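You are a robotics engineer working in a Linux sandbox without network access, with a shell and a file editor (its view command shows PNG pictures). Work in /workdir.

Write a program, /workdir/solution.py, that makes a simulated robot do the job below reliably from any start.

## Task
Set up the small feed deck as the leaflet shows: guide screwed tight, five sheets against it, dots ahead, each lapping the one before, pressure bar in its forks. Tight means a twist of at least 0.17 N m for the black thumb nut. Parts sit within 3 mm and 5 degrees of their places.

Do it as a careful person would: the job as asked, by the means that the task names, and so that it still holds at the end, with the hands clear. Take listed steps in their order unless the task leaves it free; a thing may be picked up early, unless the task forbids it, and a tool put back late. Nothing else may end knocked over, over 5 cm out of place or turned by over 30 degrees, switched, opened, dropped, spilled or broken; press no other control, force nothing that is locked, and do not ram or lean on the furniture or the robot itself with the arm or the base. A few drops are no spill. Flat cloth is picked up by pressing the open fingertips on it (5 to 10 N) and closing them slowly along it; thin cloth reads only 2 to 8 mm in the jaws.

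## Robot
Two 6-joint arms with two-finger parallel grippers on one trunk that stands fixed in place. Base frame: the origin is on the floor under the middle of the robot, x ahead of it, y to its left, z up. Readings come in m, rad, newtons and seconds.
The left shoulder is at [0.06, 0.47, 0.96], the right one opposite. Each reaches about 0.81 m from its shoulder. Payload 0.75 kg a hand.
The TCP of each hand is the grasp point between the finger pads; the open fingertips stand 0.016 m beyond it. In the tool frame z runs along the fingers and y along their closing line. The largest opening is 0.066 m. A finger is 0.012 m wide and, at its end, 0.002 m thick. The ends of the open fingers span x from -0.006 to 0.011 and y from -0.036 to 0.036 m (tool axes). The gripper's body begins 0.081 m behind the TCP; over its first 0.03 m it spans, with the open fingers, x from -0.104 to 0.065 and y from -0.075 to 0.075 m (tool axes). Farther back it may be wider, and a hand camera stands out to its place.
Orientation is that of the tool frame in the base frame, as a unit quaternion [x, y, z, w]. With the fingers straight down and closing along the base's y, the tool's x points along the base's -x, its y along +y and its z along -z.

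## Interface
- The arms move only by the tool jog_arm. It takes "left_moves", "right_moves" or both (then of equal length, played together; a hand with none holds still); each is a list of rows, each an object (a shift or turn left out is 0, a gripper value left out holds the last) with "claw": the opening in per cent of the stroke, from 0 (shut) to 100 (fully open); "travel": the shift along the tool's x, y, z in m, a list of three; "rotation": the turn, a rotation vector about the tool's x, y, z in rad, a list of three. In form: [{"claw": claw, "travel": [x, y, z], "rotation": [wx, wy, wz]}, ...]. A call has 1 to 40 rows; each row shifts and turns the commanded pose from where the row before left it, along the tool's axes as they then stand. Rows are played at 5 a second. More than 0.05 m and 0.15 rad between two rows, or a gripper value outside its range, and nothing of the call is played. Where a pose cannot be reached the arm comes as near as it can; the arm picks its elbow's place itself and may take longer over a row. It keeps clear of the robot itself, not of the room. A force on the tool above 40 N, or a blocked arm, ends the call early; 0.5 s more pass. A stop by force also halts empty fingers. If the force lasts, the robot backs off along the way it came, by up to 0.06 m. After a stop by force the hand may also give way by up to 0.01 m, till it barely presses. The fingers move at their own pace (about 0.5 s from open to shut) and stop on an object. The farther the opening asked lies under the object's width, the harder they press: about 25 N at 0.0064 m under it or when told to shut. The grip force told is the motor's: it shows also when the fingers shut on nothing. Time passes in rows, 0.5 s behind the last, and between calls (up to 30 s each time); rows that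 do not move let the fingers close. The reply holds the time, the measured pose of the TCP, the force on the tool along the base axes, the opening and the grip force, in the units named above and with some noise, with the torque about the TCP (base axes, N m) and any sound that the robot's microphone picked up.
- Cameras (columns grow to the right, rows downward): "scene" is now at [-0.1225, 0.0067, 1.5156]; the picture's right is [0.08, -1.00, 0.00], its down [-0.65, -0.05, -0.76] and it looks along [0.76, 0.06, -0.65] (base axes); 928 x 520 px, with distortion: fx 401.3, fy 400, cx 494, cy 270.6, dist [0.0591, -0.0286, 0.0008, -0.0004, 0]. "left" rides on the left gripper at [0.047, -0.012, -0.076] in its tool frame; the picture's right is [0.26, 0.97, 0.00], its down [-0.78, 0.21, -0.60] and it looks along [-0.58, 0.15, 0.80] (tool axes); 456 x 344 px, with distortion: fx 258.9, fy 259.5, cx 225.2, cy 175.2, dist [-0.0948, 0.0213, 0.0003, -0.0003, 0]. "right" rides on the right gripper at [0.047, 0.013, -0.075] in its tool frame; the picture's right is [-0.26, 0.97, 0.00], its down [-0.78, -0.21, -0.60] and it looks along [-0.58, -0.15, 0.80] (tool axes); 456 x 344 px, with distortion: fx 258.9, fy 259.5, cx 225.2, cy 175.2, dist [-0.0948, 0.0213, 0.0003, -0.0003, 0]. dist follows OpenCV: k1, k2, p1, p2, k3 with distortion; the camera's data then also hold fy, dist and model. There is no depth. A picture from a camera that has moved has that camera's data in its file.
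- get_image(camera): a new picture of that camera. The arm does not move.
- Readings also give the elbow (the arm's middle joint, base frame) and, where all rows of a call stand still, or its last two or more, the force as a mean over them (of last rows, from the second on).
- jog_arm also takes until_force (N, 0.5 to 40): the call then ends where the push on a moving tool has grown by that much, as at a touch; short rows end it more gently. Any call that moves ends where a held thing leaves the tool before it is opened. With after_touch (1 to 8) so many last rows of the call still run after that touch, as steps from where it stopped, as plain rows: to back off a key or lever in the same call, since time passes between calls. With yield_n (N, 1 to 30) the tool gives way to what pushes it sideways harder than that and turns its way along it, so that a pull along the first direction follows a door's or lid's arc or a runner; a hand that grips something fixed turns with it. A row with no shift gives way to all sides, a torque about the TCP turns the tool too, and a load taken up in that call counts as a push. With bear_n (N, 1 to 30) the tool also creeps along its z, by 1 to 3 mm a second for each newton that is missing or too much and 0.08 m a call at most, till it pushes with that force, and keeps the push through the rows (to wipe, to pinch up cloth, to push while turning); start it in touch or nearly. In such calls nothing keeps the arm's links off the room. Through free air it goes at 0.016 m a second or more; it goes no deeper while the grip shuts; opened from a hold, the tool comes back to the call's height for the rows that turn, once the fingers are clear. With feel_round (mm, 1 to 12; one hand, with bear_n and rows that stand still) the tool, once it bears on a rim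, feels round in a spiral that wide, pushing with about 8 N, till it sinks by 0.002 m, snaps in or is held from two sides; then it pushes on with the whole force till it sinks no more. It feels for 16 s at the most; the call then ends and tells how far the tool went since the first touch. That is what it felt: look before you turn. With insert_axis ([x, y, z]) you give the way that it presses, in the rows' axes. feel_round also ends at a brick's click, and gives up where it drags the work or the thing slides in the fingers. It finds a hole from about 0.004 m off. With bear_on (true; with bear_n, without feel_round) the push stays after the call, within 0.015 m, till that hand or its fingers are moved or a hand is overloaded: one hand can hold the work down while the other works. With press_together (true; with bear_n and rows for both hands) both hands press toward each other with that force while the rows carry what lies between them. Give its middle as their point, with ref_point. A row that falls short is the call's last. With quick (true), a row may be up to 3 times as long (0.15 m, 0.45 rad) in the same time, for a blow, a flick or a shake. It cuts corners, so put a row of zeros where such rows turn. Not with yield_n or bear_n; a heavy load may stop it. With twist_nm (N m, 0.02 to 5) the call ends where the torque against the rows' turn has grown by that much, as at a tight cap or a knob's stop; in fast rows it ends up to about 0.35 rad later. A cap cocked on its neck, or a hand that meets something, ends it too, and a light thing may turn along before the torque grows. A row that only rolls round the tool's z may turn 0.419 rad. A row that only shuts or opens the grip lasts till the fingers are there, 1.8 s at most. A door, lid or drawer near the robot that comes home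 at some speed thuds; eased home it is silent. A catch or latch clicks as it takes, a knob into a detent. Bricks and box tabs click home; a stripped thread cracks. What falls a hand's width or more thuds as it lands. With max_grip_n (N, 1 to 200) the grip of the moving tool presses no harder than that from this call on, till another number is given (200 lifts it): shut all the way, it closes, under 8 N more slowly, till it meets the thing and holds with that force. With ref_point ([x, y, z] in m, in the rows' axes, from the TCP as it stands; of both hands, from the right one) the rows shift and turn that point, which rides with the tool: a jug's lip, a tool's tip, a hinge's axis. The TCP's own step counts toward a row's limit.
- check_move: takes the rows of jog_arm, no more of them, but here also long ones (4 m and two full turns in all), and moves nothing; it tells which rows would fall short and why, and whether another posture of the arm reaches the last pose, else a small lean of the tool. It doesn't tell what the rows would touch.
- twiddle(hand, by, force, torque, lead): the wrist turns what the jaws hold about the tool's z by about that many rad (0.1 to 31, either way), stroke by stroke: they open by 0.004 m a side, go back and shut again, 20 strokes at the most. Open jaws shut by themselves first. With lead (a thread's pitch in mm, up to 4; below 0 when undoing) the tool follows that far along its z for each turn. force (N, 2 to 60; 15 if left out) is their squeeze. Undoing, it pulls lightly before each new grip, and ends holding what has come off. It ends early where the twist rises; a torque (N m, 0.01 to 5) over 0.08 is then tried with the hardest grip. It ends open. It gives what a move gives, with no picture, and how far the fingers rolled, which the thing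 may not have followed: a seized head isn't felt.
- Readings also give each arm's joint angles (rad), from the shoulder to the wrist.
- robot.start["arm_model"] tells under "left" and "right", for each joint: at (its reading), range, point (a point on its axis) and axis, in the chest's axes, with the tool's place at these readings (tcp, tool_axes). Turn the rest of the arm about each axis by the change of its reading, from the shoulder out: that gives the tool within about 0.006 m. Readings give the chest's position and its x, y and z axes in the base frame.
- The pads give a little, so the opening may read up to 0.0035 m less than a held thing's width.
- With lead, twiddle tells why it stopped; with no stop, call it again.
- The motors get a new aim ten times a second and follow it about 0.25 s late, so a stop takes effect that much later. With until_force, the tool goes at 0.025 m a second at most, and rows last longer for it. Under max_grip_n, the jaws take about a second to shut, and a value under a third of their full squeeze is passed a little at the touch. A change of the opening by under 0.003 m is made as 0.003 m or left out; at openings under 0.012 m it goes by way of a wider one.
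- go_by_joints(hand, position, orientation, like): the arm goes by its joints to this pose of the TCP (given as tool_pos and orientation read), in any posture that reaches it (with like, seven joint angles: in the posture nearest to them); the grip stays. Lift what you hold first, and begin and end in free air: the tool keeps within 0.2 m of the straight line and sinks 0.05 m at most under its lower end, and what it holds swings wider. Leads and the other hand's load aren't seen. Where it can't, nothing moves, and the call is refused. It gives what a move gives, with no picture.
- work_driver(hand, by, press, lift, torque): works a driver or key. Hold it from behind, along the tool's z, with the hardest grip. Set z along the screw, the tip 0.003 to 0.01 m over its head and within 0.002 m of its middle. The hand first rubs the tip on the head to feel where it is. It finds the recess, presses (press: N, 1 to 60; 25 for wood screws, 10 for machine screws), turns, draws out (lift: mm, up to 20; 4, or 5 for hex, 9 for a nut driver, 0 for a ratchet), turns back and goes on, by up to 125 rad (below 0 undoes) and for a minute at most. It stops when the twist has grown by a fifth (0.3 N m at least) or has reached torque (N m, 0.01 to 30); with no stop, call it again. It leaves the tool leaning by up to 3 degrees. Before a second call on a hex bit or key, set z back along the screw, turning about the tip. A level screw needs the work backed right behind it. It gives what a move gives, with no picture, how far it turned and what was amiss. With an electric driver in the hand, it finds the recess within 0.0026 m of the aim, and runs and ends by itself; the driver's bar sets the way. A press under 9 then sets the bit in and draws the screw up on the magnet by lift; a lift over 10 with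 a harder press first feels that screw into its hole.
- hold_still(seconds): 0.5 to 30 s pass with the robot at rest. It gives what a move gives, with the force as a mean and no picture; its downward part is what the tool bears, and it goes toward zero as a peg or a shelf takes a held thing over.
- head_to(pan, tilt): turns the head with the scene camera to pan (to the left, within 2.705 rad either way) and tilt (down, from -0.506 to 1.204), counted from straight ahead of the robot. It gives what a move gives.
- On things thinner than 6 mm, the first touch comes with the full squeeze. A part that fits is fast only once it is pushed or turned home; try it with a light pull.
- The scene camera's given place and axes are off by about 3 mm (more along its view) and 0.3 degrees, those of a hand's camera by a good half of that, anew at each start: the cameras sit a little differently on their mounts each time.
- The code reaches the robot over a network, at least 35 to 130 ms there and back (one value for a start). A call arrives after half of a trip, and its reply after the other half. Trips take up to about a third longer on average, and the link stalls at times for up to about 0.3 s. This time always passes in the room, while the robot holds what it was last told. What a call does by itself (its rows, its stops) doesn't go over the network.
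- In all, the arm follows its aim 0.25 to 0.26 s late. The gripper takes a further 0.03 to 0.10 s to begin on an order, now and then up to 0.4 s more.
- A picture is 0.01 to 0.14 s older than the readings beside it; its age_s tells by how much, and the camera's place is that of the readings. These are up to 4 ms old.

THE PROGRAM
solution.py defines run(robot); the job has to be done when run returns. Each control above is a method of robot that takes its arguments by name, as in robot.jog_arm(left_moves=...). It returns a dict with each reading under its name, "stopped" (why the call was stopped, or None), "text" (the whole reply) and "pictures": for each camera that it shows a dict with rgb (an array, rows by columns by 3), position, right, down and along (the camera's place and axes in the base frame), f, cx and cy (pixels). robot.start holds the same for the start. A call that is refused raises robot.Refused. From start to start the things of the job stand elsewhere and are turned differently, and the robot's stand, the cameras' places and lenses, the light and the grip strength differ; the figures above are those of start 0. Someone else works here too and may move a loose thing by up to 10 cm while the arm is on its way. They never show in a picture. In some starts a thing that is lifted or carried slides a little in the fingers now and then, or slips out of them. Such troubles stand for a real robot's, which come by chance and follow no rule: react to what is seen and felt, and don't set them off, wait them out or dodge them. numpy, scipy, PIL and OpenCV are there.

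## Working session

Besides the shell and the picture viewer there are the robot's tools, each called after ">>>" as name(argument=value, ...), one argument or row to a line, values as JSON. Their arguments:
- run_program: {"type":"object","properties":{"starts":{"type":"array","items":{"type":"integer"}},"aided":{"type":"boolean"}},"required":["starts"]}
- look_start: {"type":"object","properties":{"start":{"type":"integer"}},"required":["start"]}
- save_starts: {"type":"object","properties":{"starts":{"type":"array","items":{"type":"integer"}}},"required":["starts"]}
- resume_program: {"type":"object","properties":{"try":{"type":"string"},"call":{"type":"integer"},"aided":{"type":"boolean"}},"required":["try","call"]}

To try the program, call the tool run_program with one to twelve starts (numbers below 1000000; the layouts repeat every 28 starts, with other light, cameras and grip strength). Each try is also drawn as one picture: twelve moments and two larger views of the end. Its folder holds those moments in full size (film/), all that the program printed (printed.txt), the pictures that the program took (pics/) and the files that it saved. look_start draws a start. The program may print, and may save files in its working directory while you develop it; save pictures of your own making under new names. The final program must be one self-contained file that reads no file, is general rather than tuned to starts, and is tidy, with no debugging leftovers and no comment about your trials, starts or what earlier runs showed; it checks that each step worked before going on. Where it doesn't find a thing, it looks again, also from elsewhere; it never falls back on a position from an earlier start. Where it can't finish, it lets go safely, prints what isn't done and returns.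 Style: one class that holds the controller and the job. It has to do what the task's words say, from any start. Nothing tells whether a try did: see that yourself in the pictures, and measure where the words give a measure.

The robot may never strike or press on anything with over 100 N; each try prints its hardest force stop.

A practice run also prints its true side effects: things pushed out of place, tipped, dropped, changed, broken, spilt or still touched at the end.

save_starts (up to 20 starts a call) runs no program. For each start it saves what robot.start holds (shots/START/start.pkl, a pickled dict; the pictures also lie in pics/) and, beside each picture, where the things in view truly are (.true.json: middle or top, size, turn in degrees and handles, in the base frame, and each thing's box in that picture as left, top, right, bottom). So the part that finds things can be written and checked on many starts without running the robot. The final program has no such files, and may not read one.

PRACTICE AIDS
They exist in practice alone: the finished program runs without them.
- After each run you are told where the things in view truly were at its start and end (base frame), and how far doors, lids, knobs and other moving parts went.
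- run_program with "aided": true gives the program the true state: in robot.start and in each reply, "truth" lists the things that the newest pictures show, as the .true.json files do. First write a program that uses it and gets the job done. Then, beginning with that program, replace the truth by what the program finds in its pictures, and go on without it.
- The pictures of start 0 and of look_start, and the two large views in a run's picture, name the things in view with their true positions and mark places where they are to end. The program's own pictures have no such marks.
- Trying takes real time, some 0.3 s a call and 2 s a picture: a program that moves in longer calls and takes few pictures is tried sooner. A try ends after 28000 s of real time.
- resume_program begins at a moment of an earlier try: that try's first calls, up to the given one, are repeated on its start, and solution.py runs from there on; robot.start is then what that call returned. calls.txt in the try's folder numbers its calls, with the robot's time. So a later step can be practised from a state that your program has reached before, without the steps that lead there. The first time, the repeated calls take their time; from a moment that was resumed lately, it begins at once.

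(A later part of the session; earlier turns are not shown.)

```bash
cd /workdir && cat core.py shapes.py
```

```text
"""Sets up the small feed deck: guide, two thumb nuts, five lapped sheets, pressure bar.

Things are found by laying the edges of simple solid models onto the pictures. The deck serves as the landmark by
which the hands' cameras correct the arms' readings. Every step is checked, and tried anew after a setback.
"""
from types import SimpleNamespace

import cv2
import numpy as np
from scipy.optimize import linprog
from scipy.spatial.transform import Rotation

MM = 0.001
UP = np.array([0.0, 0.0, 1.0])


# ---------------------------------------------------------------- poses (4 x 4 matrices)

def turn(vector):
    return Rotation.from_rotvec(vector).as_matrix()


def turn_of(matrix):
    return Rotation.from_matrix(matrix[:3, :3]).as_rotvec()


def about(axis, angle):
    c, s = np.cos(angle), np.sin(angle)
    return np.array({'x': [[1, 0, 0], [0, c, -s], [0, s, c]], 'y': [[c, 0, s], [0, 1, 0], [-s, 0, c]],
                     'z': [[c, -s, 0], [s, c, 0], [0, 0, 1]]}[axis], float)


def frame(position=(0, 0, 0), axes=np.eye(3)):
    pose = np.eye(4)
    pose[:3, :3], pose[:3, 3] = axes, position
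    return pose


def inverse(pose):
    return frame(-pose[:3, :3].T @ pose[:3, 3], pose[:3, :3].T)


def carry(pose, points):
    return np.asarray(points) @ pose[:3, :3].T + pose[:3, 3]


def shifted(pose, shift):
    return frame(shift) @ pose


def nudged(pose, step, pivot):
    """The pose shifted by step[:3] and turned by step[3:] about a point, all in the outer axes."""
    axes = turn(step[3:])
    return frame(pivot + step[:3] - axes @ pivot, axes) @ pose


def moves_about(pivot, shifts, turns):
    moves = np.tile(np.eye(4), (len(shifts), 1, 1))
    moves[:, :3, :3] = turn(turns)
    moves[:, :3, 3] = pivot + shifts - moves[:, :3, :3] @ pivot
    return moves


def gap(pose, target):
    """Shift and turn, in the outer axes, that take a pose to a target."""
    return np.r_[target[:3, 3] - pose[:3, 3], turn_of(target[:3, :3] @ pose[:3, :3].T)]


def yaw_of(pose):
    return np.arctan2(pose[1, 0], pose[0, 0])


def is_level(pose):
    return pose[2, 2] > 0.99


def unit(vectors):
    return vectors / np.maximum(np.linalg.norm(vectors, axis=-1, keepdims=True), 1e-12)


def without_roll(pose):
    """The pose, turned about its own x till its y is level."""
    across = unit(np.cross(UP, pose[:3, 0]))
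    return frame(pose[:3, 3], np.c_[pose[:3, 0], across, np.cross(pose[:3, 0], across)])


# ---------------------------------------------------------------- shapes and their edges

def box(x, y, z, stuff):
    low, high = np.sort(np.array([x, y, z], float)).T * MM
    return SimpleNamespace(low=low, high=high, axis=None, stuff=stuff)


def rod(axis, middle, radius, span, stuff):
    """A cylinder along one of the axes; middle holds its other two coordinates."""
    limits = [(m - radius, m + radius) for m in middle]
    limits.insert(axis, span)
    solid = box(*limits, stuff)
    solid.axis = axis
    return solid


def edges_of(solid, eye, spacing):
    """Points along the edges and the outline of a solid, with their directions."""
    points, tangents = [], []
    size, middle = solid.high - solid.low, (solid.high + solid.low) / 2

    def line(start, axis):
        count = int(size[axis] / spacing + 0.37) + 1
        along = np.eye(3)[axis]
        points.append(start + np.outer(((np.arange(count) + 0.5) / count - 0.5) * size[axis], along))
        tangents.append(np.tile(along, (count, 1)))

    if solid.axis is None:
        for axis in range(3):
            for signs in ((1, 1), (1, -1), (-1, 1), (-1, -1)):
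                line(middle + np.insert(signs, axis, 0) * size / 2, axis)
    else:
        u, v, w = np.roll(np.eye(3), -solid.axis - 1, 0)
        radius = size @ u / 2
        count = int(9 * radius / spacing + 0.37) + 8
        angles = np.arange(count)[:, None] * 2 * np.pi / count
        for side in (-0.5, 0.5):
            points.append(middle + side * size * w + radius * (np.cos(angles) * u + np.sin(angles) * v))
            tangents.append(np.cos(angles) * v - np.sin(angles) * u)
        a, b = (eye - middle) @ u, (eye - middle) @ v
        for side in (-1, 1):
            angle = np.arctan2(b, a) + side * np.arccos(min(1.0, radius / max(np.hypot(a, b), 1e-9)))
            line(middle + radius * (np.cos(angle) * u + np.sin(angle) * v), solid.axis)
    return np.vstack(points), np.vstack(tangents)


def outline_of(solids, spacing):
    return np.vstack([edges_of(solid, UP, spacing)[0] for solid in solids])


def underside_of(solids):
    """Points on the faces of a part that look down, a little in from its ends and sides."""
    halves = np.abs(outline_of(solids, 1.0)[:, :2]).max(0) - 2.5 * MM
    sweeps = [np.linspace(-half, half, 2 * int(half / (4 * MM)) + 3) for half in halves]
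    grid = np.stack(np.meshgrid(*sweeps, [0.0]), -1)
    eye = -20 * UP
    rays = unit(grid.reshape(-1, 3) - eye)
    depth = cast([(solids, np.eye(4))], eye, rays)[0]
    return eye + depth[depth < np.inf, None] * rays[depth < np.inf]


def cast(bodies, eye, rays):
    """For each ray the nearest hit: distance, number of the solid, and how much its face looks up."""
    nearest = np.full(len(rays), np.inf)
    which, rise = np.full(len(rays), -1), np.zeros(len(rays))
    number = 0
    for solids, pose in bodies:
        origin, local = carry(inverse(pose), eye), rays @ pose[:3, :3]
        local = np.asfortranarray(np.where(np.abs(local) < 1e-9, 1e-9, local))
        for solid in solids:
            first, second = (solid.low - origin) / local, (solid.high - origin) / local
            enter, leave = np.minimum(first, second), np.maximum(first, second)
            hit = np.flatnonzero((enter.max(1) < np.minimum(leave.min(1), nearest)) & (leave.min(1) > 0))
            enter, leave, ray = enter[hit], leave[hit], local[hit]
            if solid.axis is None:
                near, far = enter.max(1), leave.min(1)
                normal = -np.sign(ray) * (enter == near[:, None])
            else:
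                across = 1 - np.eye(3)[solid.axis]
                offset, flat = (origin - (solid.low + solid.high) / 2) * across, ray * across
                radius = ((solid.high - solid.low) * across).max() / 2
                a, b = (flat ** 2).sum(1), flat @ offset
                root = np.sqrt(np.maximum(b * b - a * (offset @ offset - radius ** 2), 0))
                mantle = (-b - root) / a
                near, far = np.maximum(mantle, enter[:, solid.axis]), np.minimum((root - b) / a, leave[:, solid.axis])
                normal = np.where((near == mantle)[:, None], (offset + near[:, None] * flat) / radius,
                                  -np.sign(ray) * (1 - across))
            real = (near < far) & (near < nearest[hit]) & (near > 0)
            hit = hit[real]
            nearest[hit], which[hit], rise[hit] = near[real], number, normal[real] @ pose[2, :3]
            number += 1
    return nearest, which, rise


def screened(bodies, eye, points):
    """Which points some bodies hide from an eye."""
    return cast(bodies, eye, unit(points - eye))[0] < np.linalg.norm(points - eye, axis=1)


def tops_under(bodies, points):
    """How high the topmost of some bodies reaches at each of these places."""
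    eye = points.mean(0) + 20 * UP
    rays = unit(points - eye)
    return eye[2] + cast(bodies, eye, rays)[0] * rays[:, 2]


def distances(bodies, points):
    """How far each point lies outside the nearest of the bodies; below 0 inside."""
    nearest = np.full(len(points), np.inf)
    for solids, pose in bodies:
        low, high = np.array([s.low for s in solids]), np.array([s.high for s in solids])
        offsets = np.abs(carry(inverse(pose), points)[:, None] - (low + high) / 2)
        across = np.array([np.zeros(3) if s.axis is None else 1 - np.eye(3)[s.axis] for s in solids])
        radii = np.linalg.norm(offsets * across, axis=-1, keepdims=True)
        beyond = np.where(across > 0, radii, offsets) - (high - low) / 2
        outside = np.sqrt((np.maximum(beyond, 0) ** 2 * (1 - across / 2)).sum(-1))
        nearest = np.minimum(nearest, (outside + np.minimum(beyond.max(-1), 0)).min(1))
    return nearest


# ---------------------------------------------------------------- pictures

# Two convex pieces that cover a finger: x, distance outward from the pad, z (tool axes, mm).
FINGER = ([(7, 0, 17), (-5, 0, 17), (7, 2, 17), (-5, 2, 17),
           (27, 0, -47), (25, 19, -45), (-17, 0, -66), (-17, 20, -66)],
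          [(25, 2, -43), (25, 27, -43), (30, 2, -50), (30, 27, -50),
           (24, 2, -62), (24, 27, -62), (-15, 2, -66), (-15, 27, -66)])


def make_view(picture, pose=None):
    """A picture with its lens and the camera's pose (x to the right, y down, z ahead)."""
    if pose is None:
        axes = np.array([picture['right'], picture['down'], picture['along']]).T
        pose = frame(picture['position'], Rotation.from_matrix(axes).as_matrix())
    rgb = np.asarray(picture['rgb'], np.float32)
    return SimpleNamespace(rgb=rgb, smooth=cv2.GaussianBlur(rgb, (0, 0), 0.6), pose=pose, hidden=[], blurred={},
                           focal=np.array([picture['f'], picture.get('fy', picture['f'])]),
                           centre=np.array([picture['cx'], picture['cy']]),
                           dist=np.asarray(picture.get('dist', np.zeros(5)), float))


def hide_fingers(view, mount, opening):
    """Marks the part of a hand camera's picture that the fingers take up."""
    for piece in FINGER:
        for side in (-1, 1):
            corners = np.array(piece) * MM
            corners[:, 1] = side * (corners[:, 1] + opening / 2)
            local = carry(inverse(mount), corners)
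            hull = cv2.convexHull(np.float32(local[:, :2] / np.maximum(local[:, 2:], 0.003)))[:, 0]
            sides = unit(np.roll(hull, -1, 0) - hull)
            outward = np.c_[sides[:, 1], -sides[:, 0]]
            view.hidden.append((outward, (outward * hull).sum(1)))


def lens(view, flat):
    """Pixels of points on the camera's plane z = 1."""
    k1, k2, p1, p2, k3 = view.dist
    x, y = flat[..., 0], flat[..., 1]
    r2 = np.minimum(x * x + y * y, 3.0)
    gain = 1 + r2 * (k1 + r2 * (k2 + r2 * k3))
    bent = np.stack([x * gain + 2 * p1 * x * y + p2 * (r2 + 2 * x * x),
                     y * gain + p1 * (r2 + 2 * y * y) + 2 * p2 * x * y], -1)
    return bent * view.focal + view.centre


def flatten(view, points):
    local = carry(inverse(view.pose), points)
    return local[..., :2] / np.maximum(local[..., 2:], 1e-4)


def project(view, points):
    return lens(view, flatten(view, points))


def in_sight(view, points, margin=4):
    """Which points lie in the picture and beside the fingers; all in front, where hidden is None."""
    flat = flatten(view, points)
    if view.hidden is None:
        return (flat ** 2).sum(-1) < 2.6
    pixels = lens(view, flat)
    seen = (np.all((pixels > margin) & (pixels < np.array(view.rgb.shape[1::-1]) - 1 - margin), -1)
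            & ((flat ** 2).sum(-1) < 2.6))
    for outward, limits in view.hidden:
        seen &= (flat @ outward.T - limits).max(-1) > (margin + 2) / view.focal[0]
    return seen


def covered(view):
    """The pixels that the fingers take up."""
    rows, columns = view.rgb.shape[:2]
    bent = (np.stack(np.meshgrid(np.arange(0, columns, 4), np.arange(0, rows, 4)), -1) + 1.5 - view.centre) / view.focal
    flat = bent / (1 + view.dist[0] * (bent ** 2).sum(-1, keepdims=True))
    mask = np.zeros(flat.shape[:2], bool)
    for outward, limits in view.hidden:
        mask |= (flat @ outward.T - limits).max(-1) < 4 / view.focal[0]
    return cv2.resize(np.uint8(mask), (columns, rows), interpolation=cv2.INTER_NEAREST) > 0


def sample(image, pixels):
    spots = np.float32(pixels).reshape(len(pixels), -1, 2)
    values = cv2.remap(image, spots[..., 0], spots[..., 1], cv2.INTER_LINEAR, borderMode=cv2.BORDER_REPLICATE)
    return values.reshape(pixels.shape[:-1] + image.shape[2:])


def expected_edges(view, fitted, others, spacing):
    """The edges of some bodies that should show in a view, with the colours on their two sides."""
    eye, bodies = view.pose[:3, 3], fitted + others
    parts, number = [], 0
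    for solids, pose in fitted:
        local_eye = carry(inverse(pose), eye)
        for solid in solids:
            points, tangents = edges_of(solid, local_eye, spacing)
            parts.append((carry(pose, points), tangents @ pose[:3, :3].T, np.full(len(points), number)))
            number += 1
    points, tangents, owner = (np.concatenate(column) for column in zip(*parts))
    keep = in_sight(view, points)
    points, tangents, owner = points[keep], tangents[keep], owner[keep]
    rays, distance = unit(points - eye), np.linalg.norm(points - eye, axis=1)
    across = unit(np.cross(tangents, rays))
    depth, which, rise = (a.reshape(2, -1) for a in cast(
        bodies, eye, np.vstack([rays + across * 0.9 / view.focal[0], rays - across * 0.9 / view.focal[0]])))
    stuffs = np.array([s.stuff for solids, _ in bodies for s in solids] + ['any'])
    shade = np.where(stuffs[which] == 'alu', 0.9, 0.62 + 0.38 * np.clip(rise, 0, 1))
    colours = np.array([COLOURS[stuff] for stuff in stuffs], float)[which] * shade[..., None]
    slack = 8 * distance / view.focal[0]
    keep = (np.any((which == owner) & (np.abs(depth - distance) < slack), 0) & np.all(depth > distance - slack, 0)
            & (np.linalg.norm(np.log(colours[0] / colours[1]), axis=1) > 0.4)
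            & (np.linalg.norm(np.cross(tangents, rays), axis=1) > 0.25))
    points, tangents, across = points[keep], tangents[keep], across[keep]
    pixels = project(view, points)
    along = unit(project(view, points + 1e-4 * tangents) - pixels)
    normals = np.c_[-along[:, 1], along[:, 0]]
    normals *= np.sign(((project(view, points + 1e-4 * across) - pixels) * normals).sum(1))[:, None]
    return SimpleNamespace(points=points, tangents=tangents, across=across, pixels=pixels, normals=normals,
                           outer=colours[0][keep], inner=colours[1][keep])


def likeness(ratio, wanted):
    """How well a step in log colour fits the expected one, from 0 to 1."""
    size, wanted_size = np.linalg.norm(ratio, axis=-1), np.linalg.norm(wanted, axis=-1)
    cosine = (ratio * wanted).sum(-1) / np.maximum(size * wanted_size, 1e-6)
    share = size / wanted_size
    return np.clip((cosine - 0.6) / 0.3, 0, 1) * np.clip(np.minimum(2.2 * share - 0.2, 4.5 - share), 0, 1)


def find_edges(view, edges, reach):
    """How far along its normal each expected edge lies in the picture, and how sure that is."""
    steps = np.arange(-reach - 2, reach + 2.1, 0.5)
    along = np.c_[-edges.normals[:, 1], edges.normals[:, 0]]
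    lines = edges.pixels[:, None] + steps[:, None] * edges.normals[:, None]
    profile = sum(sample(view.smooth, lines + side * along[:, None]) for side in (-0.8, 0, 0.8)) / 3
    wanted = np.log((edges.outer + 8) / (edges.inner + 8))[:, None]
    fit = likeness(np.log((profile[:, 6:] + 8) / (profile[:, :-6] + 8)), wanted)[:, 1:-1]
    slope = np.einsum('nkc,nc->nk', profile[:, 4:-2] - profile[:, 2:-4], unit(edges.outer - edges.inner))
    before, here, after = slope[:, :-2], slope[:, 1:-1], slope[:, 2:]
    steps = steps[4:-4]
    score = fit * ((here >= before) & (here > after) & (here > 1.5))
    strength = here * score
    score = score * np.sqrt(np.maximum(strength, 0) / np.maximum(strength.max(1, keepdims=True), 1e-6))
    best = np.argmax(score * (1 - 0.5 * (steps / reach) ** 2), 1)
    pick = np.arange(len(best)), best
    shift = 0.25 * (before[pick] - after[pick]) / np.minimum(before[pick] - 2 * here[pick] + after[pick], -1e-6)
    return steps[best] + np.clip(shift, -0.25, 0.25), score[pick]


def edge_slopes(view, edges, pivot):
    """How each edge moves along its normal when its body is shifted, or turned about a point."""
    pull = np.stack([((project(view, edges.points + 1e-5 * axis) - edges.pixels) * edges.normals).sum(1) / 1e-5
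                     for axis in np.eye(3)], 1)
    return np.c_[pull, np.cross(edges.points - pivot, pull)]


def edge_votes(view, edges, moves, width):
    """For each of many moves (4 x 4) of the expected edges, how well the picture agrees, from 0 to 1."""
    few = np.linspace(0, len(edges.points) - 1, min(200, len(edges.points))).astype(int)
    if width not in view.blurred:
        view.blurred[width] = np.log(cv2.GaussianBlur(view.rgb, (0, 0), 0.45 * width) + 8), np.float32(~covered(view))
    image, free = view.blurred[width]
    wanted = 0.8 * np.log((edges.outer[few] + 8) / (edges.inner[few] + 8))
    distance = np.linalg.norm(edges.points[few] - view.pose[:3, 3], axis=1)
    span = edges.across[few] * distance[:, None] * width / view.focal[0]
    points = np.float32(np.vstack([edges.points[few] + span, edges.points[few] - span]))
    rows, columns = view.rgb.shape[:2]
    votes = []
    for chunk in np.array_split(np.float32(inverse(view.pose) @ moves), 1 + len(moves) // 1000):
        local = points @ chunk[:, :3, :3].transpose(0, 2, 1) + chunk[:, None, :3, 3]
        pixels = lens(view, local[..., :2] / np.maximum(local[..., 2:], 0.01))
        outer, inner = np.split(sample(image, pixels), 2, 1)
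        seen = sample(free, pixels) * np.all((pixels > 0) & (pixels < (columns - 1, rows - 1)), -1)
        seen = np.minimum(*np.split(seen, 2, 1))
        agreement = np.clip(1 - np.linalg.norm(outer - inner - wanted, axis=-1) / np.linalg.norm(wanted, axis=1), 0, 1)
        votes.append((agreement * seen).sum(1) / np.maximum(seen.sum(1), 0.7 * len(few)))
    return np.concatenate(votes)


def fit_edges(view, fitted, others, pivot, spread, reaches=(6, 4, 2.5, 2), spacing=3 * MM, step=None, along=False):
    """The shift and turn about a point that lay the edges of some bodies onto those in the picture.

    spread is the covariance of that step before the picture is taken into account. With along,
    the other bodies move too, as when it is the camera whose pose is in doubt.
    """
    step = np.zeros(6) if step is None else step.copy()
    stiffness = np.linalg.inv(spread)
    for reach in reaches:
        moved, rest = ([(solids, nudged(pose, step, pivot)) for solids, pose in group] for group in (fitted, others))
        edges = expected_edges(view, moved, rest if along else others, spacing)
        if len(edges.points) < 8:
            return SimpleNamespace(step=step, spread=spread, share=0.0, count=0, good=[])
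        offsets, sureness = find_edges(view, edges, reach)
        slopes = edge_slopes(view, edges, pivot + step[:3])
        change = np.zeros(6)
        for scale in reach * np.array([1.2, 0.9, 0.7, 0.6, 0.5]):
            misses = offsets - slopes @ change
            weights = sureness / (1 + (misses / (0.6 * scale)) ** 2) ** 2
            weights = weights / (0.5 ** 2 * max(1.0, weights.sum() / 40))
            firmness = slopes.T @ (slopes * weights[:, None]) + stiffness
            change = np.linalg.solve(firmness, slopes.T @ (weights * offsets) - stiffness @ step)
        step = np.r_[step[:3] + change[:3], turn_of(turn(change[3:]) @ turn(step[3:]))]
    good = (sureness > 0.25) & (np.abs(offsets - slopes @ change) < 1.2)
    return SimpleNamespace(step=step, spread=np.linalg.inv(firmness), share=good.mean(), count=int(good.sum()),
                           good=good, edges=edges)


def search_aim(view, fitted, others, angle):
    """The turn about the camera, up to this angle, that lays some bodies roughly onto the picture."""
    edges = expected_edges(view, fitted, others, 6 * MM)
    if len(edges.points) < 8:
        return np.zeros(3)
    sweeps = [np.arange(-int(angle / pace), int(angle / pace) + 1) * pace for pace in (0.012, 0.012, 0.03)]
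    turns = np.stack(np.meshgrid(*sweeps), -1).reshape(-1, 3) @ view.pose[:3, :3].T
    turns = turns[np.linalg.norm(turns, axis=1) < 1.15 * angle]
    votes = edge_votes(view, edges, moves_about(view.pose[:3, 3], np.zeros_like(turns), turns), 3.0)
    return turns[np.argmax(votes * (1 - 0.1 * (turns ** 2).sum(1) / angle ** 2))]


def is_near(view, pose):
    return np.linalg.norm(pose[:3, 3] - view.pose[:3, 3]) < 0.5


def search_level(view, solids, pose, ground, span, yaws, taken=(), width=None):
    """The better poses, each with its vote, of a thing that may have been shifted level by up to span, and turned.

    Its middle lies neither on nor behind any of the bodies in taken.
    """
    origin, width = pose[:3, 3], width or (3.0 if is_near(view, pose) else 1.5)
    pace = 1.1 * width * np.linalg.norm(origin - view.pose[:3, 3]) / view.focal[0]
    sweeps = [np.arange(-int(extent / pace), int(extent / pace) + 1) * pace for extent in span]
    shifts = np.stack(np.meshgrid(*sweeps, [0.0]), -1).reshape(-1, 3)
    middles = origin + shifts
    shifts = shifts[(distances(taken, middles) > 6 * MM) & (np.abs(flatten(view, middles)) < 1.3).all(1)
                    & ~screened(taken, view.pose[:3, 3], middles + 0.01 * UP)]
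    bare = SimpleNamespace(**{**vars(view), 'hidden': None})
    found = []
    for yaw in yaws if len(shifts) else ():
        turned = nudged(pose, np.r_[0, 0, 0, 0, 0, yaw], origin)
        edges = expected_edges(bare, [(solids, turned)], ground, 4 * MM)
        if len(edges.points) >= 8:
            votes = edge_votes(view, edges, moves_about(origin, shifts, np.zeros_like(shifts)), width)
            found += [(votes[i], shifted(turned, shifts[i])) for i in np.argsort(-votes)[:1 + len(votes) // 50]]
    return found


def likeliest(found, count):
    """Of some poses with their votes, the best that lie apart."""
    picked = []
    for _, pose in sorted(found, key=lambda pair: -pair[0]):
        if len(picked) < count and all(np.linalg.norm(pose[:3, 3] - other[:3, 3]) > 0.022 for other in picked):
            picked.append(pose)
    return picked


# ---------------------------------------------------------------- the parts (mm, in their own frames)

# Colours under neutral light; only their ratios count. 'any' makes no edges.
COLOURS = dict(bed=(215, 205, 200), belt=(58, 80, 50), blue=(22, 80, 160), stop=(66, 58, 56), mat=(108, 120, 102),
               steel=(70, 68, 66), red=(195, 60, 55), alu=(160, 155, 150), nut=(42, 40, 40), paper=(236, 225, 205),
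               dot=(145, 35, 32), rubber=(75, 42, 32), brass=(170, 128, 50), black=(12, 12, 12), any=(np.nan,) * 3)

# Deck: origin on the board under its middle, x along the feed, y to the left.
BED, BELT, STUD_TOP, FORK_TOP = 37.0, 41.1, 55.0, 75.0
STUDS = ((47.4, 90), (-77.6, 90))
TAILS = tuple(73.1 - 45 * i for i in range(5))
FORK_X = 107.3
DECK = ([box((-115, 141.5), (-117.5, 117.5), (22, BED), 'bed'),
         box((128.4, 138.4), (-115.6, 45.6), (BED, 48.7), 'stop'),
         box((-144.3, -138.7), (-130, 130), (3, 22.8), 'blue'),
         rod(1, (-124, BED - 11), 11, (-117.5, 117.5), 'any')]
        + [box((-122, 128.4), (y - 9.95, y + 9.95), (BED, BELT), 'belt') for y in (32, 0, -60, -92)]
        + [box((-138.7, 145.2), (side * 117.5, side * 130.2), (3, BED), 'blue') for side in (1, -1)]
        + [box((95.9, 118.6), (side * 112.5, side * 129.5), (BED, FORK_TOP), 'blue') for side in (1, -1)]
        + [rod(2, stud, 2.95, (BED, STUD_TOP), 'steel') for stud in STUDS]
        + [box((x - 0.8, x + 0.8), (-117.5, -110.5), (BED, BED + 0.05), 'red') for x in TAILS])
DECK_BLOCK = [box((-144.3, 145.2), (-130.2, 130.2), (0, BED), 'any')]

# The board, and the table under it.
BOARD = [box((-175, 385), (-400, 400), (-6, 0), 'mat'), box((-2000, 2000), (-2000, 2000), (-40, -6), 'any')]

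# Guide: origin under its middle, the wall on its right. On the bed, the wall's shadow blurs its edges.
WALL_Y, WALL_TOP, PLATE = -26.0, 21.0, 3.0
HOLES = ((45, 11.5), (-80, 11.5))
GUIDE = ([box((-109.8, 109.8), (-24.5, 27.4), (0, PLATE), 'alu'),
          box((-109.8, 109.8), (-27.4, -24.5), (0, WALL_TOP), 'alu')]
         + [rod(2, hole, 3.5, (PLATE, PLATE + 0.05), 'belt') for hole in HOLES])
FITTED_GUIDE = [GUIDE[0], box((-109.8, 109.8), (-27.4, -24.5), (0, WALL_TOP), 'any')]

# Nut: origin in the middle of its underside.
NUT_HEIGHT = 14.0
NUT = [rod(2, (0, 0), 12, (4.3, NUT_HEIGHT), 'nut'), rod(2, (0, 0), 7, (0, 4.3), 'nut'),
       rod(2, (0, 0), 3.35, (NUT_HEIGHT, NUT_HEIGHT + 0.05), 'black')]

# Sheet: origin in the middle of its underside, x along it, the dots on its left.
SHEET_THICKNESS, SHEET_HALF_WIDTH = 2.6, 27.2
SHEET = ([box((-80.2, 80.2), (-SHEET_HALF_WIDTH, SHEET_HALF_WIDTH), (0, SHEET_THICKNESS), 'paper')]
         + [rod(2, (x, 17), 4.1, (SHEET_THICKNESS, SHEET_THICKNESS + 0.05), 'dot') for x in (-57, -19, 19, 57)])
STAND = [box((x - 4, x + 4), (-18, 18), (0, 8.6), 'any') for x in (-55, 55)]

# Bar: origin in the middle of its shaft, x along it toward the short end.
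BAR = ([rod(0, (0, 0), 4, (-122, 122), 'steel')]
       + [rod(0, (0, 0), 21.5, (x - 5, x + 5), 'rubber') for x in (0, 60)]
       + [rod(0, (0, 0), 8, (x - 9, x + 9), 'brass') for x in (0, 60)])

# The room: about how high the board lies, and the plate that the arms stand on (base frame, m).
TABLE_HEIGHT = 0.74
PLATE_FRONT, PLATE_TOP = 0.18, 0.828
ARM_PLATE = [box((-300, 1000 * PLATE_FRONT), (-610, 610), (780, 1000 * PLATE_TOP), 'any')], np.eye(4)

# Leaflet: it leans back from this pose in the deck's frame.
LEAFLET = [box((0, 20), (-212, 212), (0, 330), 'paper')], frame([0.182, 0, 0], about('y', 0.63))

# Where the parts belong on the deck (mm), how much thread a nut runs down, and twists for it (N m).
SHEET_Y, SHEET_STEP = -29.8, 45.0
THREAD, SNUG, TIGHT, AMPLE = 6.3, 0.13, 0.18, 0.37
STAGING_COST, CLEARLY = 4.0, 0.13
ATTEMPTS, REPEATS = 14, 6
WHOLE_BOARD = (0.22, 0.45)
```

```bash
cd /workdir && cat devlib.py full.py rp2.py; head -c 1500 runs/068_start160/calls.txt; ls runs/068_start160/pics | wc -l
```

```text
# ================================================================ development only
import pickle, time, copy, traceback, os
np.set_printoptions(suppress=True, precision=2, linewidth=200)
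LOG = []      # pictures
STATE = {'calls': 0}
_print = print
TRACE = open('trace.txt', 'w')


def print(*a, loud=False, **k):
    _print(*a, file=TRACE, flush=True, **k)
    if loud or STATE.get('loud', True) or str(a[0]).startswith(('Setback', 'Not done', 'The feed')):
        _print(*a, **k)


def mm(pose):
    return np.r_[pose[:3, 3] * 1000, np.degrees(turn_of(pose))]


def gmm(a, b):
    g = gap(a, b)
    return np.r_[g[:3] * 1000, np.degrees(g[3:])]


RNG = np.random.default_rng()


def inject(kw):
    job = STATE.get('job')
    arm = next((a for a in job.arms if a.held), None) if job else None
    if arm is None:
        STATE['fuse'] = None
        return False
    rows = kw.get(arm.name + '_moves')
    kind = arm.held.kind
    if STATE.get('fuse') is None:
        go = RNG.random() < DROPS.get(kind.name, 0) and STATE.get('dropped', 0) < DROPS.get('max', 5) and STATE.get('n' + kind.name, 0) < DROPS.get('each', 3)
        STATE['fuse'] = int(RNG.integers(*DROPS.get('rows', (2, 26)))) if go else 10 ** 6
    if not rows or 'bear_n' in kw:
        return False
    if STATE['fuse'] >= len(rows):
        STATE['fuse'] -= len(rows)
        return False
    k = STATE['fuse']
    STATE['fuse'] = 10 ** 6
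    STATE['dropped'] = STATE.get('dropped', 0) + 1
    STATE['n' + kind.name] = STATE.get('n' + kind.name, 0) + 1
    rows = [dict(r) for r in rows[:k + 3]]
    rows[k]['claw'] = min(100.0, 100 * (kind.width + 0.012) / 0.066)
    kw[arm.name + '_moves'] = rows + [{}, {'claw': 0.0}]
    print('   INJECT drop of %s at call %d row %d' % (kind.name, STATE['calls'] + 1, k))
    STATE.setdefault('drops', []).append(kind.name[0])
    return True


class Spy:
    def __init__(self, robot):
        self._r = robot
        self.start = robot.start
        self.Refused = robot.Refused
        self.last = robot.start
        self.truth = robot.start.get('truth')

    def __getattr__(self, name):
        f = getattr(self._r, name)

        def call(**kw):
            cut = inject(kw) if name == 'jog_arm' else False
            r = f(**kw)
            if cut:
                r['stopped'] = 'the held thing has left the tool (injected)'
            STATE['calls'] += 1
            if 'truth' in r:
                self.truth = r['truth']
            if name == 'get_image':
                LOG.append(dict(call=STATE['calls'], cam=kw['camera'], picture=r['pictures'][kw['camera']], truth=r.get('truth'), fits=[],
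                                last={k: v for k, v in self.last.items() if k not in ('pictures', 'truth', 'text')}))
            elif 'time_s' in r:
                self.last = r
                if r.get('stopped'):
                    print('   [%d] %s stopped: %s' % (STATE['calls'], name, r['stopped']))
                if 'out of reach' in r['text']:
                    print('   [%d] CLIP %s' % (STATE['calls'], [l for l in r['text'].split('\n') if 'out of reach' in l][0][-110:]))
                if 'sound' in r and r['sound']:
                    print('   [%d] sound: %s' % (STATE['calls'], r['sound']))
            return r
        return call


_fit_edges = fit_edges


def fit_edges(view, fitted, others, pivot, spread, *a, **k):
    r = _fit_edges(view, fitted, others, pivot, spread, *a, **k)
    for i in range(len(LOG) - 1, max(-1, len(LOG) - 8), -1):
        e = LOG[i]
        if e['picture']['rgb'].shape == view.rgb.shape and np.array_equal(e['picture']['rgb'][::40, ::40], view.rgb[::40, ::40]):
            name = next((n for n in ('DECK', 'GUIDE', 'FITTED_GUIDE', 'NUT', 'SHEET', 'BAR') if len(globals()[n]) == len(fitted[0][0]) and np.allclose(globals()[n][0].high, fitted[0][0][0].high)), '?')
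            e['fits'].append(dict(name=name, pose=view.pose.copy(), hidden=view.hidden, fitted=copy.deepcopy([p for _, p in fitted]), step=r.step, share=r.share, count=r.count,
                                  pivot=np.array(pivot), spread=spread,
                                  px=r.edges.pixels if hasattr(r, 'edges') else np.zeros((0, 2)), good=r.good))
            if STATE.get('verbose', True):
                print('      pic %d %s fit %s share %.2f n %d step %s' % (i, e['cam'], name, r.share, r.count, np.r_[r.step[:3] * 1000, np.degrees(r.step[3:])].round(1)))
            break
    return r


def checkpoint(job, name):
    state = {k: v for k, v in vars(job).items() if k != 'robot'}
    pickle.dump((STATE['calls'], state), open('ck_%s.pkl' % name, 'wb'))
    print('== checkpoint %s at call %d, t %.0f' % (name, STATE['calls'], job.robot.last['time_s']))


def restore(cls, robot, path):
    job = cls.__new__(cls)
    STATE['calls'], state = pickle.load(open(path, 'rb'))
    vars(job).update(state)
    job.robot = robot
    for p in job.parts:
        p.kind = getattr(KINDS, p.kind.name)
        vars(p).setdefault('elusive', False), vars(p).setdefault('turns', 0.0), vars(p).setdefault('drags', []), vars(p).setdefault('trail', np.zeros(2))
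    return job


def part_of(job, name, i=0):
    return [p for p in job.parts if p.kind.name == name][i]


def ondeck(job, pose):
    return mm(inverse(job.deck) @ pose)


def truth_of(job, name, near=None):
    T = [t for t in (job.robot.truth or []) if name in t['name']]
    if near is not None:
        T.sort(key=lambda t: np.linalg.norm(np.array(t['centre']) - near))
    return T


def run(robot):
    spy = Spy(robot)
    t0 = time.process_time()
    try:
        dev_run(spy)
    except Exception:
        print(traceback.format_exc()[-700:], loud=True)
    finally:
        pickle.dump(LOG, open('log.pkl', 'wb'))
        print('calls %d pictures %d cpu %.0f t %.0f' % (STATE['calls'], len(LOG), time.process_time() - t0, spy.last['time_s']), loud=True)


def tr(job, name, near=None):
    return [(t['centre'], t['yaw'], t['tilt']) for t in truth_of(job, name, near)[:1]]


RESUME = None
DROPS = {}
UPTO = 99
STATE['verbose'] = True
STATE['loud'] = False


def report(job):
    for p in job.parts:
        if not p.lost and job.deck is not None:
            print('   %s %s %s' % (p.kind.name, p.task, ondeck(job, p.pose)))


def traced(cls, names):
    def wrap(name):
        f = getattr(cls, name)

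        def g(self, *a, **k):
            c0 = STATE['calls']
            try:
                r = f(self, *a, **k)
            except Exception as e:
                print('  [%d-%d] %s raised %s' % (c0, STATE['calls'], name, e))
                raise
            extra = ''
            arm = next((x for x in a if isinstance(x, SimpleNamespace) and hasattr(x, 'side')), None)
            if name == 'settle':
                extra = '%s %s' % (r, gmm(a[1], arm.tool))
            elif name in ('plan',):
                extra = 'inf' if r.cost == np.inf else '%s cost %.1f staged %s grip %s end %s' % (r.arm.name, r.cost, r.staged, mm(r.grip), ondeck(self, r.end))
            elif name == 'plan_strokes':
                extra = 'inf' if r.cost == np.inf else '%s pitch %.0f from %.0f to %.0f' % (r.arm.name, np.degrees(np.arccos(-r.grip[2, 2])), np.degrees(r.first), np.degrees(r.last))
            elif name == 'stroke':
                p = a[1]
                last = self.robot.last
                extra = 'turns %.2f %s %s w %.1f miss %s F %s T %s' % (a[0].turns, r, [t['yaw'] for t in truth_of(self, 'nut', a[0].pose[:3, 3])[:1]], 1000 * p.arm.width, 1000 * ((p.arm.tool @ inverse(p.grip))[:3, 3] - a[0].pose[:3, 3]), last[p.arm.name + '_wrist_force'], last[p.arm.name + '_wrist_torque'])
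            elif name in ('check_hold', 'lower'):
                last = self.robot.last
                extra = str(r) + ' held %s w %.1f F %s' % (ondeck(self, arm.held.pose), 1000 * arm.width, last[arm.name + '_wrist_force'])
            elif name in ('recognise', 'lies_at', 'search', 'push_sheet', 'drag_clear') and a[0].pose is not None:
                extra = '%s %s %s' % (r, a[0].kind.name, ondeck(self, a[0].pose))
                if self.robot.truth:
                    e = held_error(self, None, a[0])
                    extra += ' err %s' % (e if e is None else e.round(1))
            elif name in ('droop', 'locate_hand'):
                extra = str(r)
            print('  [%d-%d] %s %s' % (c0, STATE['calls'], name, extra))
            return r
        setattr(cls, name, g)
    for name in names:
        wrap(name)


traced(FeedDeckJob, 'drag_clear put_aside settle plan plan_strokes stroke check_hold lower recognise lies_at pick let_go search free_hands travel push_sheet'.split())


CENTRE = dict(guide=(0, 0, 10.5), nut=(0, 0, 7), sheet=(0, 0, 1.3), bar=(0, 0, 0))
_play = FeedDeckJob.play


def held_error(job, arm, part):
    c = carry(part.pose, np.array(CENTRE[part.kind.name]) * MM)
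    T = truth_of(job, part.kind.name, c)
    d = [t for t in (job.robot.truth or []) if t['name'] == 'small feed deck']
    if d:
        STATE['deck_off'] = np.array(d[0]['centre']) - carry(job.deck, [0, 0, 0.038])
    if not T or np.linalg.norm(T[0]['centre'] - c) > 0.2:
        return None
    return np.r_[(T[0]['centre'] - c - STATE.get('deck_off', 0)) * 1000, T[0]['tilt'], np.degrees(np.arccos(min(part.pose[2, 2], 1))), T[0]['yaw'], np.degrees(yaw_of(part.pose))]


def play(self, arm, aims, **options):
    part = arm.held
    try:
        return _play(self, arm, aims, **options)
    finally:
        if part and self.robot.truth:
            e = held_error(self, arm, part)
            if e is not None:
                print('         held %d %s err %s w %.1f z %.0f' % (STATE['calls'], part.kind.name, e.round(1), 1000 * arm.width, ondeck(self, part.pose)[2]))


FeedDeckJob.play = play


_steer = FeedDeckJob.steer


def steer(self, arm, path, **options):
    lead = arm.lead
    r = _steer(self, arm, path, **options)
    J = [j for j in path if not np.isscalar(j)]
    if J:
        now = joints_for(arm.side, arm.read)
        f = lambda v: str((1000 * v).round().astype(int).tolist()).replace(' ', '')
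        print('         steer %d want %s miss %s lead %s way %s reach %.0f' % (STATE['calls'], f(J[-1] - r[1]), f(now - J[-1]), f(lead), f(r[2] / 1000), 1000 * np.linalg.norm(wrist_of(arm.side, arm.aim))))
    return r


FeedDeckJob.steer = steer


def verdict(job):
    job.overview()
    T = job.robot.truth
    if not T:
        return
    d = [t for t in T if t['name'] == 'small feed deck'][0]
    D = frame([d['centre'][0], d['centre'][1], 0.736], about('z', yaw_of(job.deck)))
    out = []
    for name, places in (('guide', [(2.0, 78.5, 46)]), ('nut', [(47.4, 90, 46), (-77.6, 90, 46)]), ('bar', [(107.3, 0, 66.5)]),
                         ('sheet', [(100 - 45 * k, -30, 44 if k else 42) for k in range(5)])):
        P = [carry(inverse(D), t['centre']) * 1000 for t in T if name in t['name']]
        for place in places:
            if P:
                e = min((p - place for p in P), key=np.linalg.norm)
                out.append('%s%s' % (name[0], '.' if np.hypot(*e[:2]) < 1.5 and abs(e[2]) < 1.2 else str(e.round().astype(int).tolist()).replace(' ', '')))
            else:
                out.append(name[0] + '?')
    print(' '.join(out), loud=True)


def dev_run(robot):
    job, first = FeedDeckJob(robot) if not RESUME else restore(FeedDeckJob, robot, RESUME[0]), RESUME[1] if RESUME else 0
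    STATE['job'] = job
    steps = job.steps()
    done = []
    for i, step in list(enumerate(steps))[first:UPTO]:
        print('#### step %d %s' % (i, step[0]))
        if not job.attempt(*step[1:]):
            break
        done.append(i)
        if i == 0:
            print('deck', mm(job.deck))
            report(job)
        checkpoint(job, str(i + 1))
    job.attempt(job.withdraw)
    report(job)
    print('done', done[-1:], ''.join(STATE.get('drops', [])), loud=True)
    verdict(job)
from rp import *
import pickle
def survey(run, upto=4):
    P='runs/%s/pics/'%run
    job=job_for(run)
    scenes=sorted(glob.glob(P+'*_scene.png'))
    VERB[0]=False
    head=make_view(pic(scenes[1])); job.deck=job.deck_in(head)
    for kind, count in ((KINDS.sheet, 5), (KINDS.bar, 1), (KINDS.guide, 1), (KINDS.nut, 2)):
        for _ in range(count):
            part = SimpleNamespace(kind=kind, solids=kind.solids, pose=None, home=None, goal=None, task=None,
                                   lost=True, elusive=False, placed=False, landmark=False, turns=0.0, trail=np.zeros(2), decoys=[], bad_grips=[], drags=[])
            job.parts.append(part)
            job.spot(part, head, job.scan(part, head, job.deck[:3, 3], WHOLE_BOARD, (0, -4, 4)), kind.shows + CLEARLY)
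    job.stands = [(STAND, frame([*part.pose[:2, 3], job.ground()], job.deck[:3, :3])) for part in job.parts if part.kind is KINDS.sheet and not part.lost]
    VERB[0]=True
    return job
def mount_of(name):
    s=-1 if name=='left' else 1
    ax=np.array([[-0.26*s,0.97,0],[-0.78,-0.21*s,-0.60],[-0.58,-0.15*s,0.80]]).T
    return frame([0.047,0.013 if s>0 else -0.012,-0.075 if s>0 else -0.076],Rotation.from_matrix(ax).as_matrix())
def new_arm(name,side,mount):
    read=frame([0.3,0,1],DOWN)
    return SimpleNamespace(name=name, side=side, read=read, aim=read, tool=read, given_mount=mount, mount=mount,width=0.066,
                parked=False, aim_known=False, held=None, grip=None, grip_width=None, origin=None,
                lead=np.zeros(6), error=np.zeros(len(ERROR_SIZES)), doubt=np.diag(ERROR_SIZES ** 2))
def see(job,arm,path):
    view=make_view(pic(path))
    job.note(arm, view.pose @ inverse(arm.given_mount)); view.pose=arm.tool@arm.mount; hide_fingers(view,arm.mount,arm.width)
    ok=job.locate_hand(arm,view)
    print(path[-14:],ok,'tool-read',mm(arm.tool)[:3]-mm(arm.read)[:3],'base',arm.error[6:9]*1000)
    return view
if __name__=='__main__':
    run=sys.argv[1]
    job=survey(run)
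    for p in job.parts: print(p.kind.name,mm(inverse(job.deck)@p.pose) if not p.lost else None)
    ck=pickle.load(open('runs/064_start146/ck_1.pkl','rb'))[1]
    arm=new_arm('right',1,ck['arms'][1].given_mount); job.arms=[arm]
    files=sorted(glob.glob('runs/%s/pics/*_right.png'%run))[1:]
    arm.mount=mount_from_fingers([make_view(pic(f)) for f in files[:4]],arm.given_mount)
    for f in files[:11]: see(job,arm,f)
1 0.8 s jog_arm
2 1.6 s go_by_joints
3 4.9 s jog_arm
4 5.7 s jog_arm
5 6.5 s go_by_joints
6 10.2 s jog_arm
7 11.3 s head_to
8 11.4 s get_image
9 46.0 s jog_arm
10 47.0 s hold_still
11 47.1 s get_image
12 49.2 s jog_arm
13 50.3 s hold_still
14 50.3 s get_image
15 53.3 s jog_arm
16 54.4 s hold_still
17 54.4 s get_image
18 56.8 s jog_arm
19 57.9 s hold_still
20 57.9 s get_image
21 67.0 s jog_arm
22 71.2 s jog_arm
23 72.3 s hold_still
24 72.3 s get_image
25 74.5 s jog_arm
26 75.6 s hold_still
27 75.6 s get_image
28 78.6 s jog_arm
29 79.7 s hold_still
30 79.7 s get_image
31 82.1 s jog_arm
32 83.2 s hold_still
33 83.2 s get_image
34 90.5 s jog_arm
35 90.6 s get_image
36 92.4 s jog_arm
37 92.5 s get_image
38 93.9 s jog_arm
39 93.9 s get_image
40 94.8 s jog_arm
41 95.5 s jog_arm
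42 96.7 s jog_arm
43 98.0 s jog_arm
44 102.2 s jog_arm
45 102.2 s get_image
46 103.9 s jog_arm
47 104.9 s jog_arm
48 105.6 s jog_arm
49 106.4 s jog_arm
50 107.1 s jog_arm
51 107.9 s jog_arm
52 108.7 s jog_arm
53 114.6 s jog_arm
54 115.4 s jog_arm
55 116.1 s jog_arm
56 122.1 s jog_arm
57 128.2 s jog_arm
58 128.9 s jog_arm
59 129.8 s jog_arm
60 130.5 s jog_arm
61 131.3 s jog_arm
62 132.0 s jog_arm
63 132.8 s jog_arm
64 133.7 s jog_arm
65 135.9 s jog_arm
66 138.9 s jog_arm
67 139.0 s get_image
68 143.4 s jog_arm
69 143.4 s get_image
70 145.1 s jog_arm
71 145.9 s jog_arm
72 145.9 s get_image
73 147.3 s jog_arm
74 147.4 s get_image
75 148.2 s jog_arm
76 149.3 s jog_arm
77 150.7 s jog_arm
78 155.1 s jog_arm
79 155.264
```

```bash
cd /workdir && cat rp.py; ls runs/068_start160/pics | tr '\n' ' '; awk '$4!="jog_arm"' runs/068_start160/calls.txt | tr '\n' ';' | sed 's/get_image/I/g; s/ s / /g' | head -c 3500
```

```text
import sys,json,glob,os,numpy as np,cv2
import vision as V
from vision import *
np.set_printoptions(suppress=True,precision=1,linewidth=200)
def pic(path):
    d=json.load(open(path[:-4]+'.json')); d['rgb']=cv2.imread(path)[:,:,::-1].copy(); return d
def mm(p): return np.r_[p[:3,3]*1000,np.degrees(turn_of(p))]
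_f=V.fit_edges
def fe(view,fitted,others,pivot,spread,*a,**k):
    r=_f(view,fitted,others,pivot,spread,*a,**k)
    if VERB[0]: print('    fit n=%d solids share %.2f n %d step %s'%(len(fitted[0][0]),r.share,r.count,np.r_[r.step[:3]*1000,np.degrees(r.step[3:])]))
    LAST[:]=[r]
    return r
VERB=[True];LAST=[]
V.fit_edges=fe
class R: pass
def job_for(run):
    job=FeedDeckJob.__new__(FeedDeckJob); job.deck=None; job.parts=[]; job.stands=[]; job.setbacks=0; job.chance=np.random.default_rng(0); job.arms=[]
    return job
if __name__=='__main__':
    run=sys.argv[1]
    job=job_for(run)
    for p in sorted(glob.glob('runs/%s/pics/*_scene.png'%run))[1:4]:
        v=make_view(pic(p)); d=job.deck_in(v); print(p,mm(d))
        if job.deck is None: job.deck=d
000_left.json 000_left.png 000_right.json 000_right.png 000_scene.json 000_scene.png 010_scene.json 010_scene.png 014_left.json 014_left.png 017_left.json 017_left.png 021_left.json 021_left.png 024_left.json 024_left.png 030_right.json 030_right.png 033_right.json 033_right.png 037_right.json 037_right.png 040_right.json 040_right.png 043_right.json 043_right.png 045_right.json 045_right.png 047_right.json 047_right.png 055_right.json 055_right.png 082_right.json 082_right.png 085_right.json 085_right.png 088_right.json 088_right.png 090_right.json 090_right.png 096_right.json 096_right.png 098_right.json 098_right.png 113_right.json 113_right.png 117_left.json 117_left.png 206_left.json 206_left.png 209_right.json 209_right.png 212_right.json 212_right.png 214_right.json 214_right.png 223_scene.json 223_scene.png 225_scene.json 225_scene.png 227_right.json 227_right.png 229_right.json 229_right.png 232_right.json 232_right.png 234_right.json 234_right.png 247_scene.json 247_scene.png 249_scene.json 249_scene.png 251_right.json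 251_right.png 253_right.json 253_right.png 256_right.json 256_right.png 258_right.json 258_right.png 263_right.json 263_right.png 265_right.json 265_right.png 276_right.json 276_right.png 278_right.json 278_right.png 280_right.json 280_right.png 283_scene.json 283_scene.png 285_scene.json 285_scene.png 287_left.json 287_left.png 290_left.json 290_left.png 292_left.json 292_left.png 294_left.json 294_left.png 296_left.json 296_left.png 299_scene.json 299_scene.png 301_scene.json 301_scene.png 303_left.json 303_left.png 305_left.json 305_left.png 307_left.json 307_left.png 310_left.json 310_left.png 312_left.json 312_left.png 314_left.json 314_left.png 316_left.json 316_left.png 319_scene.json 319_scene.png 321_scene.json 321_scene.png 323_left.json 323_left.png 327_right.json 327_right.png 329_right.json 329_right.png 331_right.json 331_right.png 333_right.json 333_right.png 336_left.json 336_left.png 338_left.json 338_left.png 341_right.json 341_right.png 344_right.json 344_right.png 346_right.json 346_right.png 348_right.json 348_right.png 351_scene.json 351_scene.png 353_scene.json 353_scene.png 355_left.json 355_left.png 357_left.json 357_left.png 359_left.json 359_left.png 363_right.json 363_right.png 365_right.json 365_right.png 368_left.json 368_left.png 370_left.json 370_left.png 373_right.json 373_right.png 375_right.json 375_right.png 377_right.json 377_right.png 383_scene.json 383_scene.png 385_scene.json 385_scene.png 387_right.json 387_right.png 389_right.json 389_right.png 391_right.json 391_right.png 393_right.json 393_right.png 395_right.json 395_right.png 398_right.json 398_right.png 400_right.json 400_right.png 403_left.json 403_left.png 405_left.json 405_left.png 408_right.json 408_right.png 410_right.json 410_right.png 412_right.json 412_right.png 414_right.json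 414_right.png 416_right.json 416_right.png 431_scene.json 431_scene.png 433_scene.json 433_scene.png 435_right.json 435_right.png 437_right.json 437_right.png 439_right.json 439_right.png 441_right.json 441_right.png 443_right.json 443_right.png 455_scene.json 455_scene.png 457_scene.json 457_scene.png 459_right.json 459_right.png 461_right.json 461_right.png 469_scene.json 469_scene.png 471_right.json 471_right.png 476_scene.json 476_scene.png 478_scene.json 478_scene.png 480_right.json 480_right.png 482_right.json 482_right.png 496_scene.json 496_scene.png 498_scene.json 498_scene.png 500_right.json 500_right.png 502_right.json 502_right.png 504_right.json 504_right.png 506_right.json 506_right.png 508_right.json 508_right.png 510_right.json 510_right.png 512_right.json 512_right.png 517_scene.json 517_scene.png 519_scene.json 519_scene.png 521_right.json 521_right.png 523_right.json 523_right.png 2 1.6 go_by_joints;5 6.5 go_by_joints;7 11.3 head_to;8 11.4 I;10 47.0 hold_still;11 47.1 I;13 50.3 hold_still;14 50.3 I;16 54.4 hold_still;17 54.4 I;19 57.9 hold_still;20 57.9 I;23 72.3 hold_still;24 72.3 I;26 75.6 hold_still;27 75.6 I;29 79.7 hold_still;30 79.7 I;32 83.2 hold_still;33 83.2 I;35 90.6 I;37 92.5 I;39 93.9 I;45 102.2 I;67 139.0 I;69 143.4 I;72 145.9 I;74 147.4 I;79 155.1 I;81 156.6 I;93 177.9 go_by_joints;95 179.9 I;98 192.4 I;173 384.0 go_by_joints;175 385.6 I;178 394.3 I;180 395.9 I;182 397.4 I;188 405.0 go_by_joints;190 409.0 head_to;191 409.1 I;192 414.6 head_to;193 414.7 I;195 418.9 I;197 422.0 I;200 424.4 I;202 425.9 I;211 437.4 go_by_joints;213 442.6 head_to;214 442.7 I;215 447.9 head_to;216 447.9 I;218 452.5 I;220 455.5 I;223 458.1 I;225 459.6 I;230 466.5 I;232 467.8 I;242 477.9 I;244 480.4 I;246 483.8 I;248 490.5 head_to;249 490.6 I;250 495.8 head_to;251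 495.9 I;253 508.1 I;255 523.9 I;257 525.8 I;259 528.5 I;261 532.1 I;263 538.1 head_to;264 538.1 I;265 543.2 head_to;266 543.2 I;268 555.8 I;270 558.4 I;272 560.9 I;274 579.7 I;276 581.6 I;278 584.3 I;280 587.7 I;282 593.7 head_to;283 593.7 I;284 599.1 head_to;285 599.1 I;287 611.1 I;290 634.5 I;292 636.9 I;294 640.2 I;296 643.7 I;299 651.4 I;301 654.6 I;304 662.3 I;306 665.3 I;308 667.8 I;310 670.4 I;312 676.7 head_to;313 676.7 I;314 682.2 head_to;315 682.2 I;317 694.2 I;319 711.3 I;321 713.9 I;324 724.0 I;326 727.5 I;329 735.3 I;331 738.6 I;334 746.3 I;336 749.7 I;338 754.2 I;342 762.2 head_to;343 762.2 I;344 767.7 head_to;345 767.7 I;347 779.4 I;349 790.0 I;351 792.5 I;353 801.9 I;355 804.3 I;357 809.2 I;359 812.8 I;362 820.6 I;364 824.0 I;367 831.7 I;369 834.9 I;371 839.3 I;373 841.2 I;375 842.6 I;388 858.3 head_to;389 858.4 I;390 863.1 head_to;391 863.1 I;393 874.4 I;395 884.1 I;397 889.8 I;399 891.4 I;401 892.8 I;412 907.6 head_to;413 907.7 I;414 912.7 head_to;415 912.8 I;417 924.8 I;419 934.7 I;424 945.5 go_by_joints;426 950.0 head_to;427 950.0 I;429 961.2 I;433 969.1 head_to;434 969.2 I;435 974.2 head_to;436 974.2 I;438 985.5 I;440 992.4 I;451 1008.9 go_by_joints;453 1012.9 head_to;454 1013.0 I;455 1017.7 head_to;456 1017.7 I;458 1029.2 I;460 1031.6 I;462 1033.8 I;464 1043.0 I;466 1045.4 I;468 1055.2 I;470 1058.7 I;474 1065.6 head_to;475 1065.7 I;476 1070.5 head_to;477 1070.5 I;479 1074.3 I;481 1077.8 I;
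```

```bash
cd /workdir && cat > mont.py <<'EOF'
import sys,cv2,numpy as np,glob
run=sys.argv[1]; cols=int(sys.argv[2]); ims=[]
for a in sys.argv[3:]:
    crop=None
    if ':' in a: a,c=a.split(':'); crop=[int(x) for x in c.split(',')]
    f=glob.glob('runs/%s/pics/%s_*.png'%(run,a.zfill(3)))[0]
    im=cv2.imread(f)
    if crop: im=im[crop[1]:crop[3],crop[0]:crop[2]]
    im=cv2.resize(im,(456,344),interpolation=cv2.INTER_CUBIC)
    cv2.putText(im,f.split('/')[-1][:-4],(4,16),0,0.5,(0,255,255),1); ims.append(im)
while len(ims)%cols: ims.append(np.zeros_like(ims[0]))
cv2.imwrite('v/m.png',np.vstack([np.hstack(ims[i:i+cols]) for i in range(0,len(ims),cols)]))
EOF
python3 mont.py 068_start160 3 263 265 276 278 280 287 290 292 294
```

```text
(no output)
```

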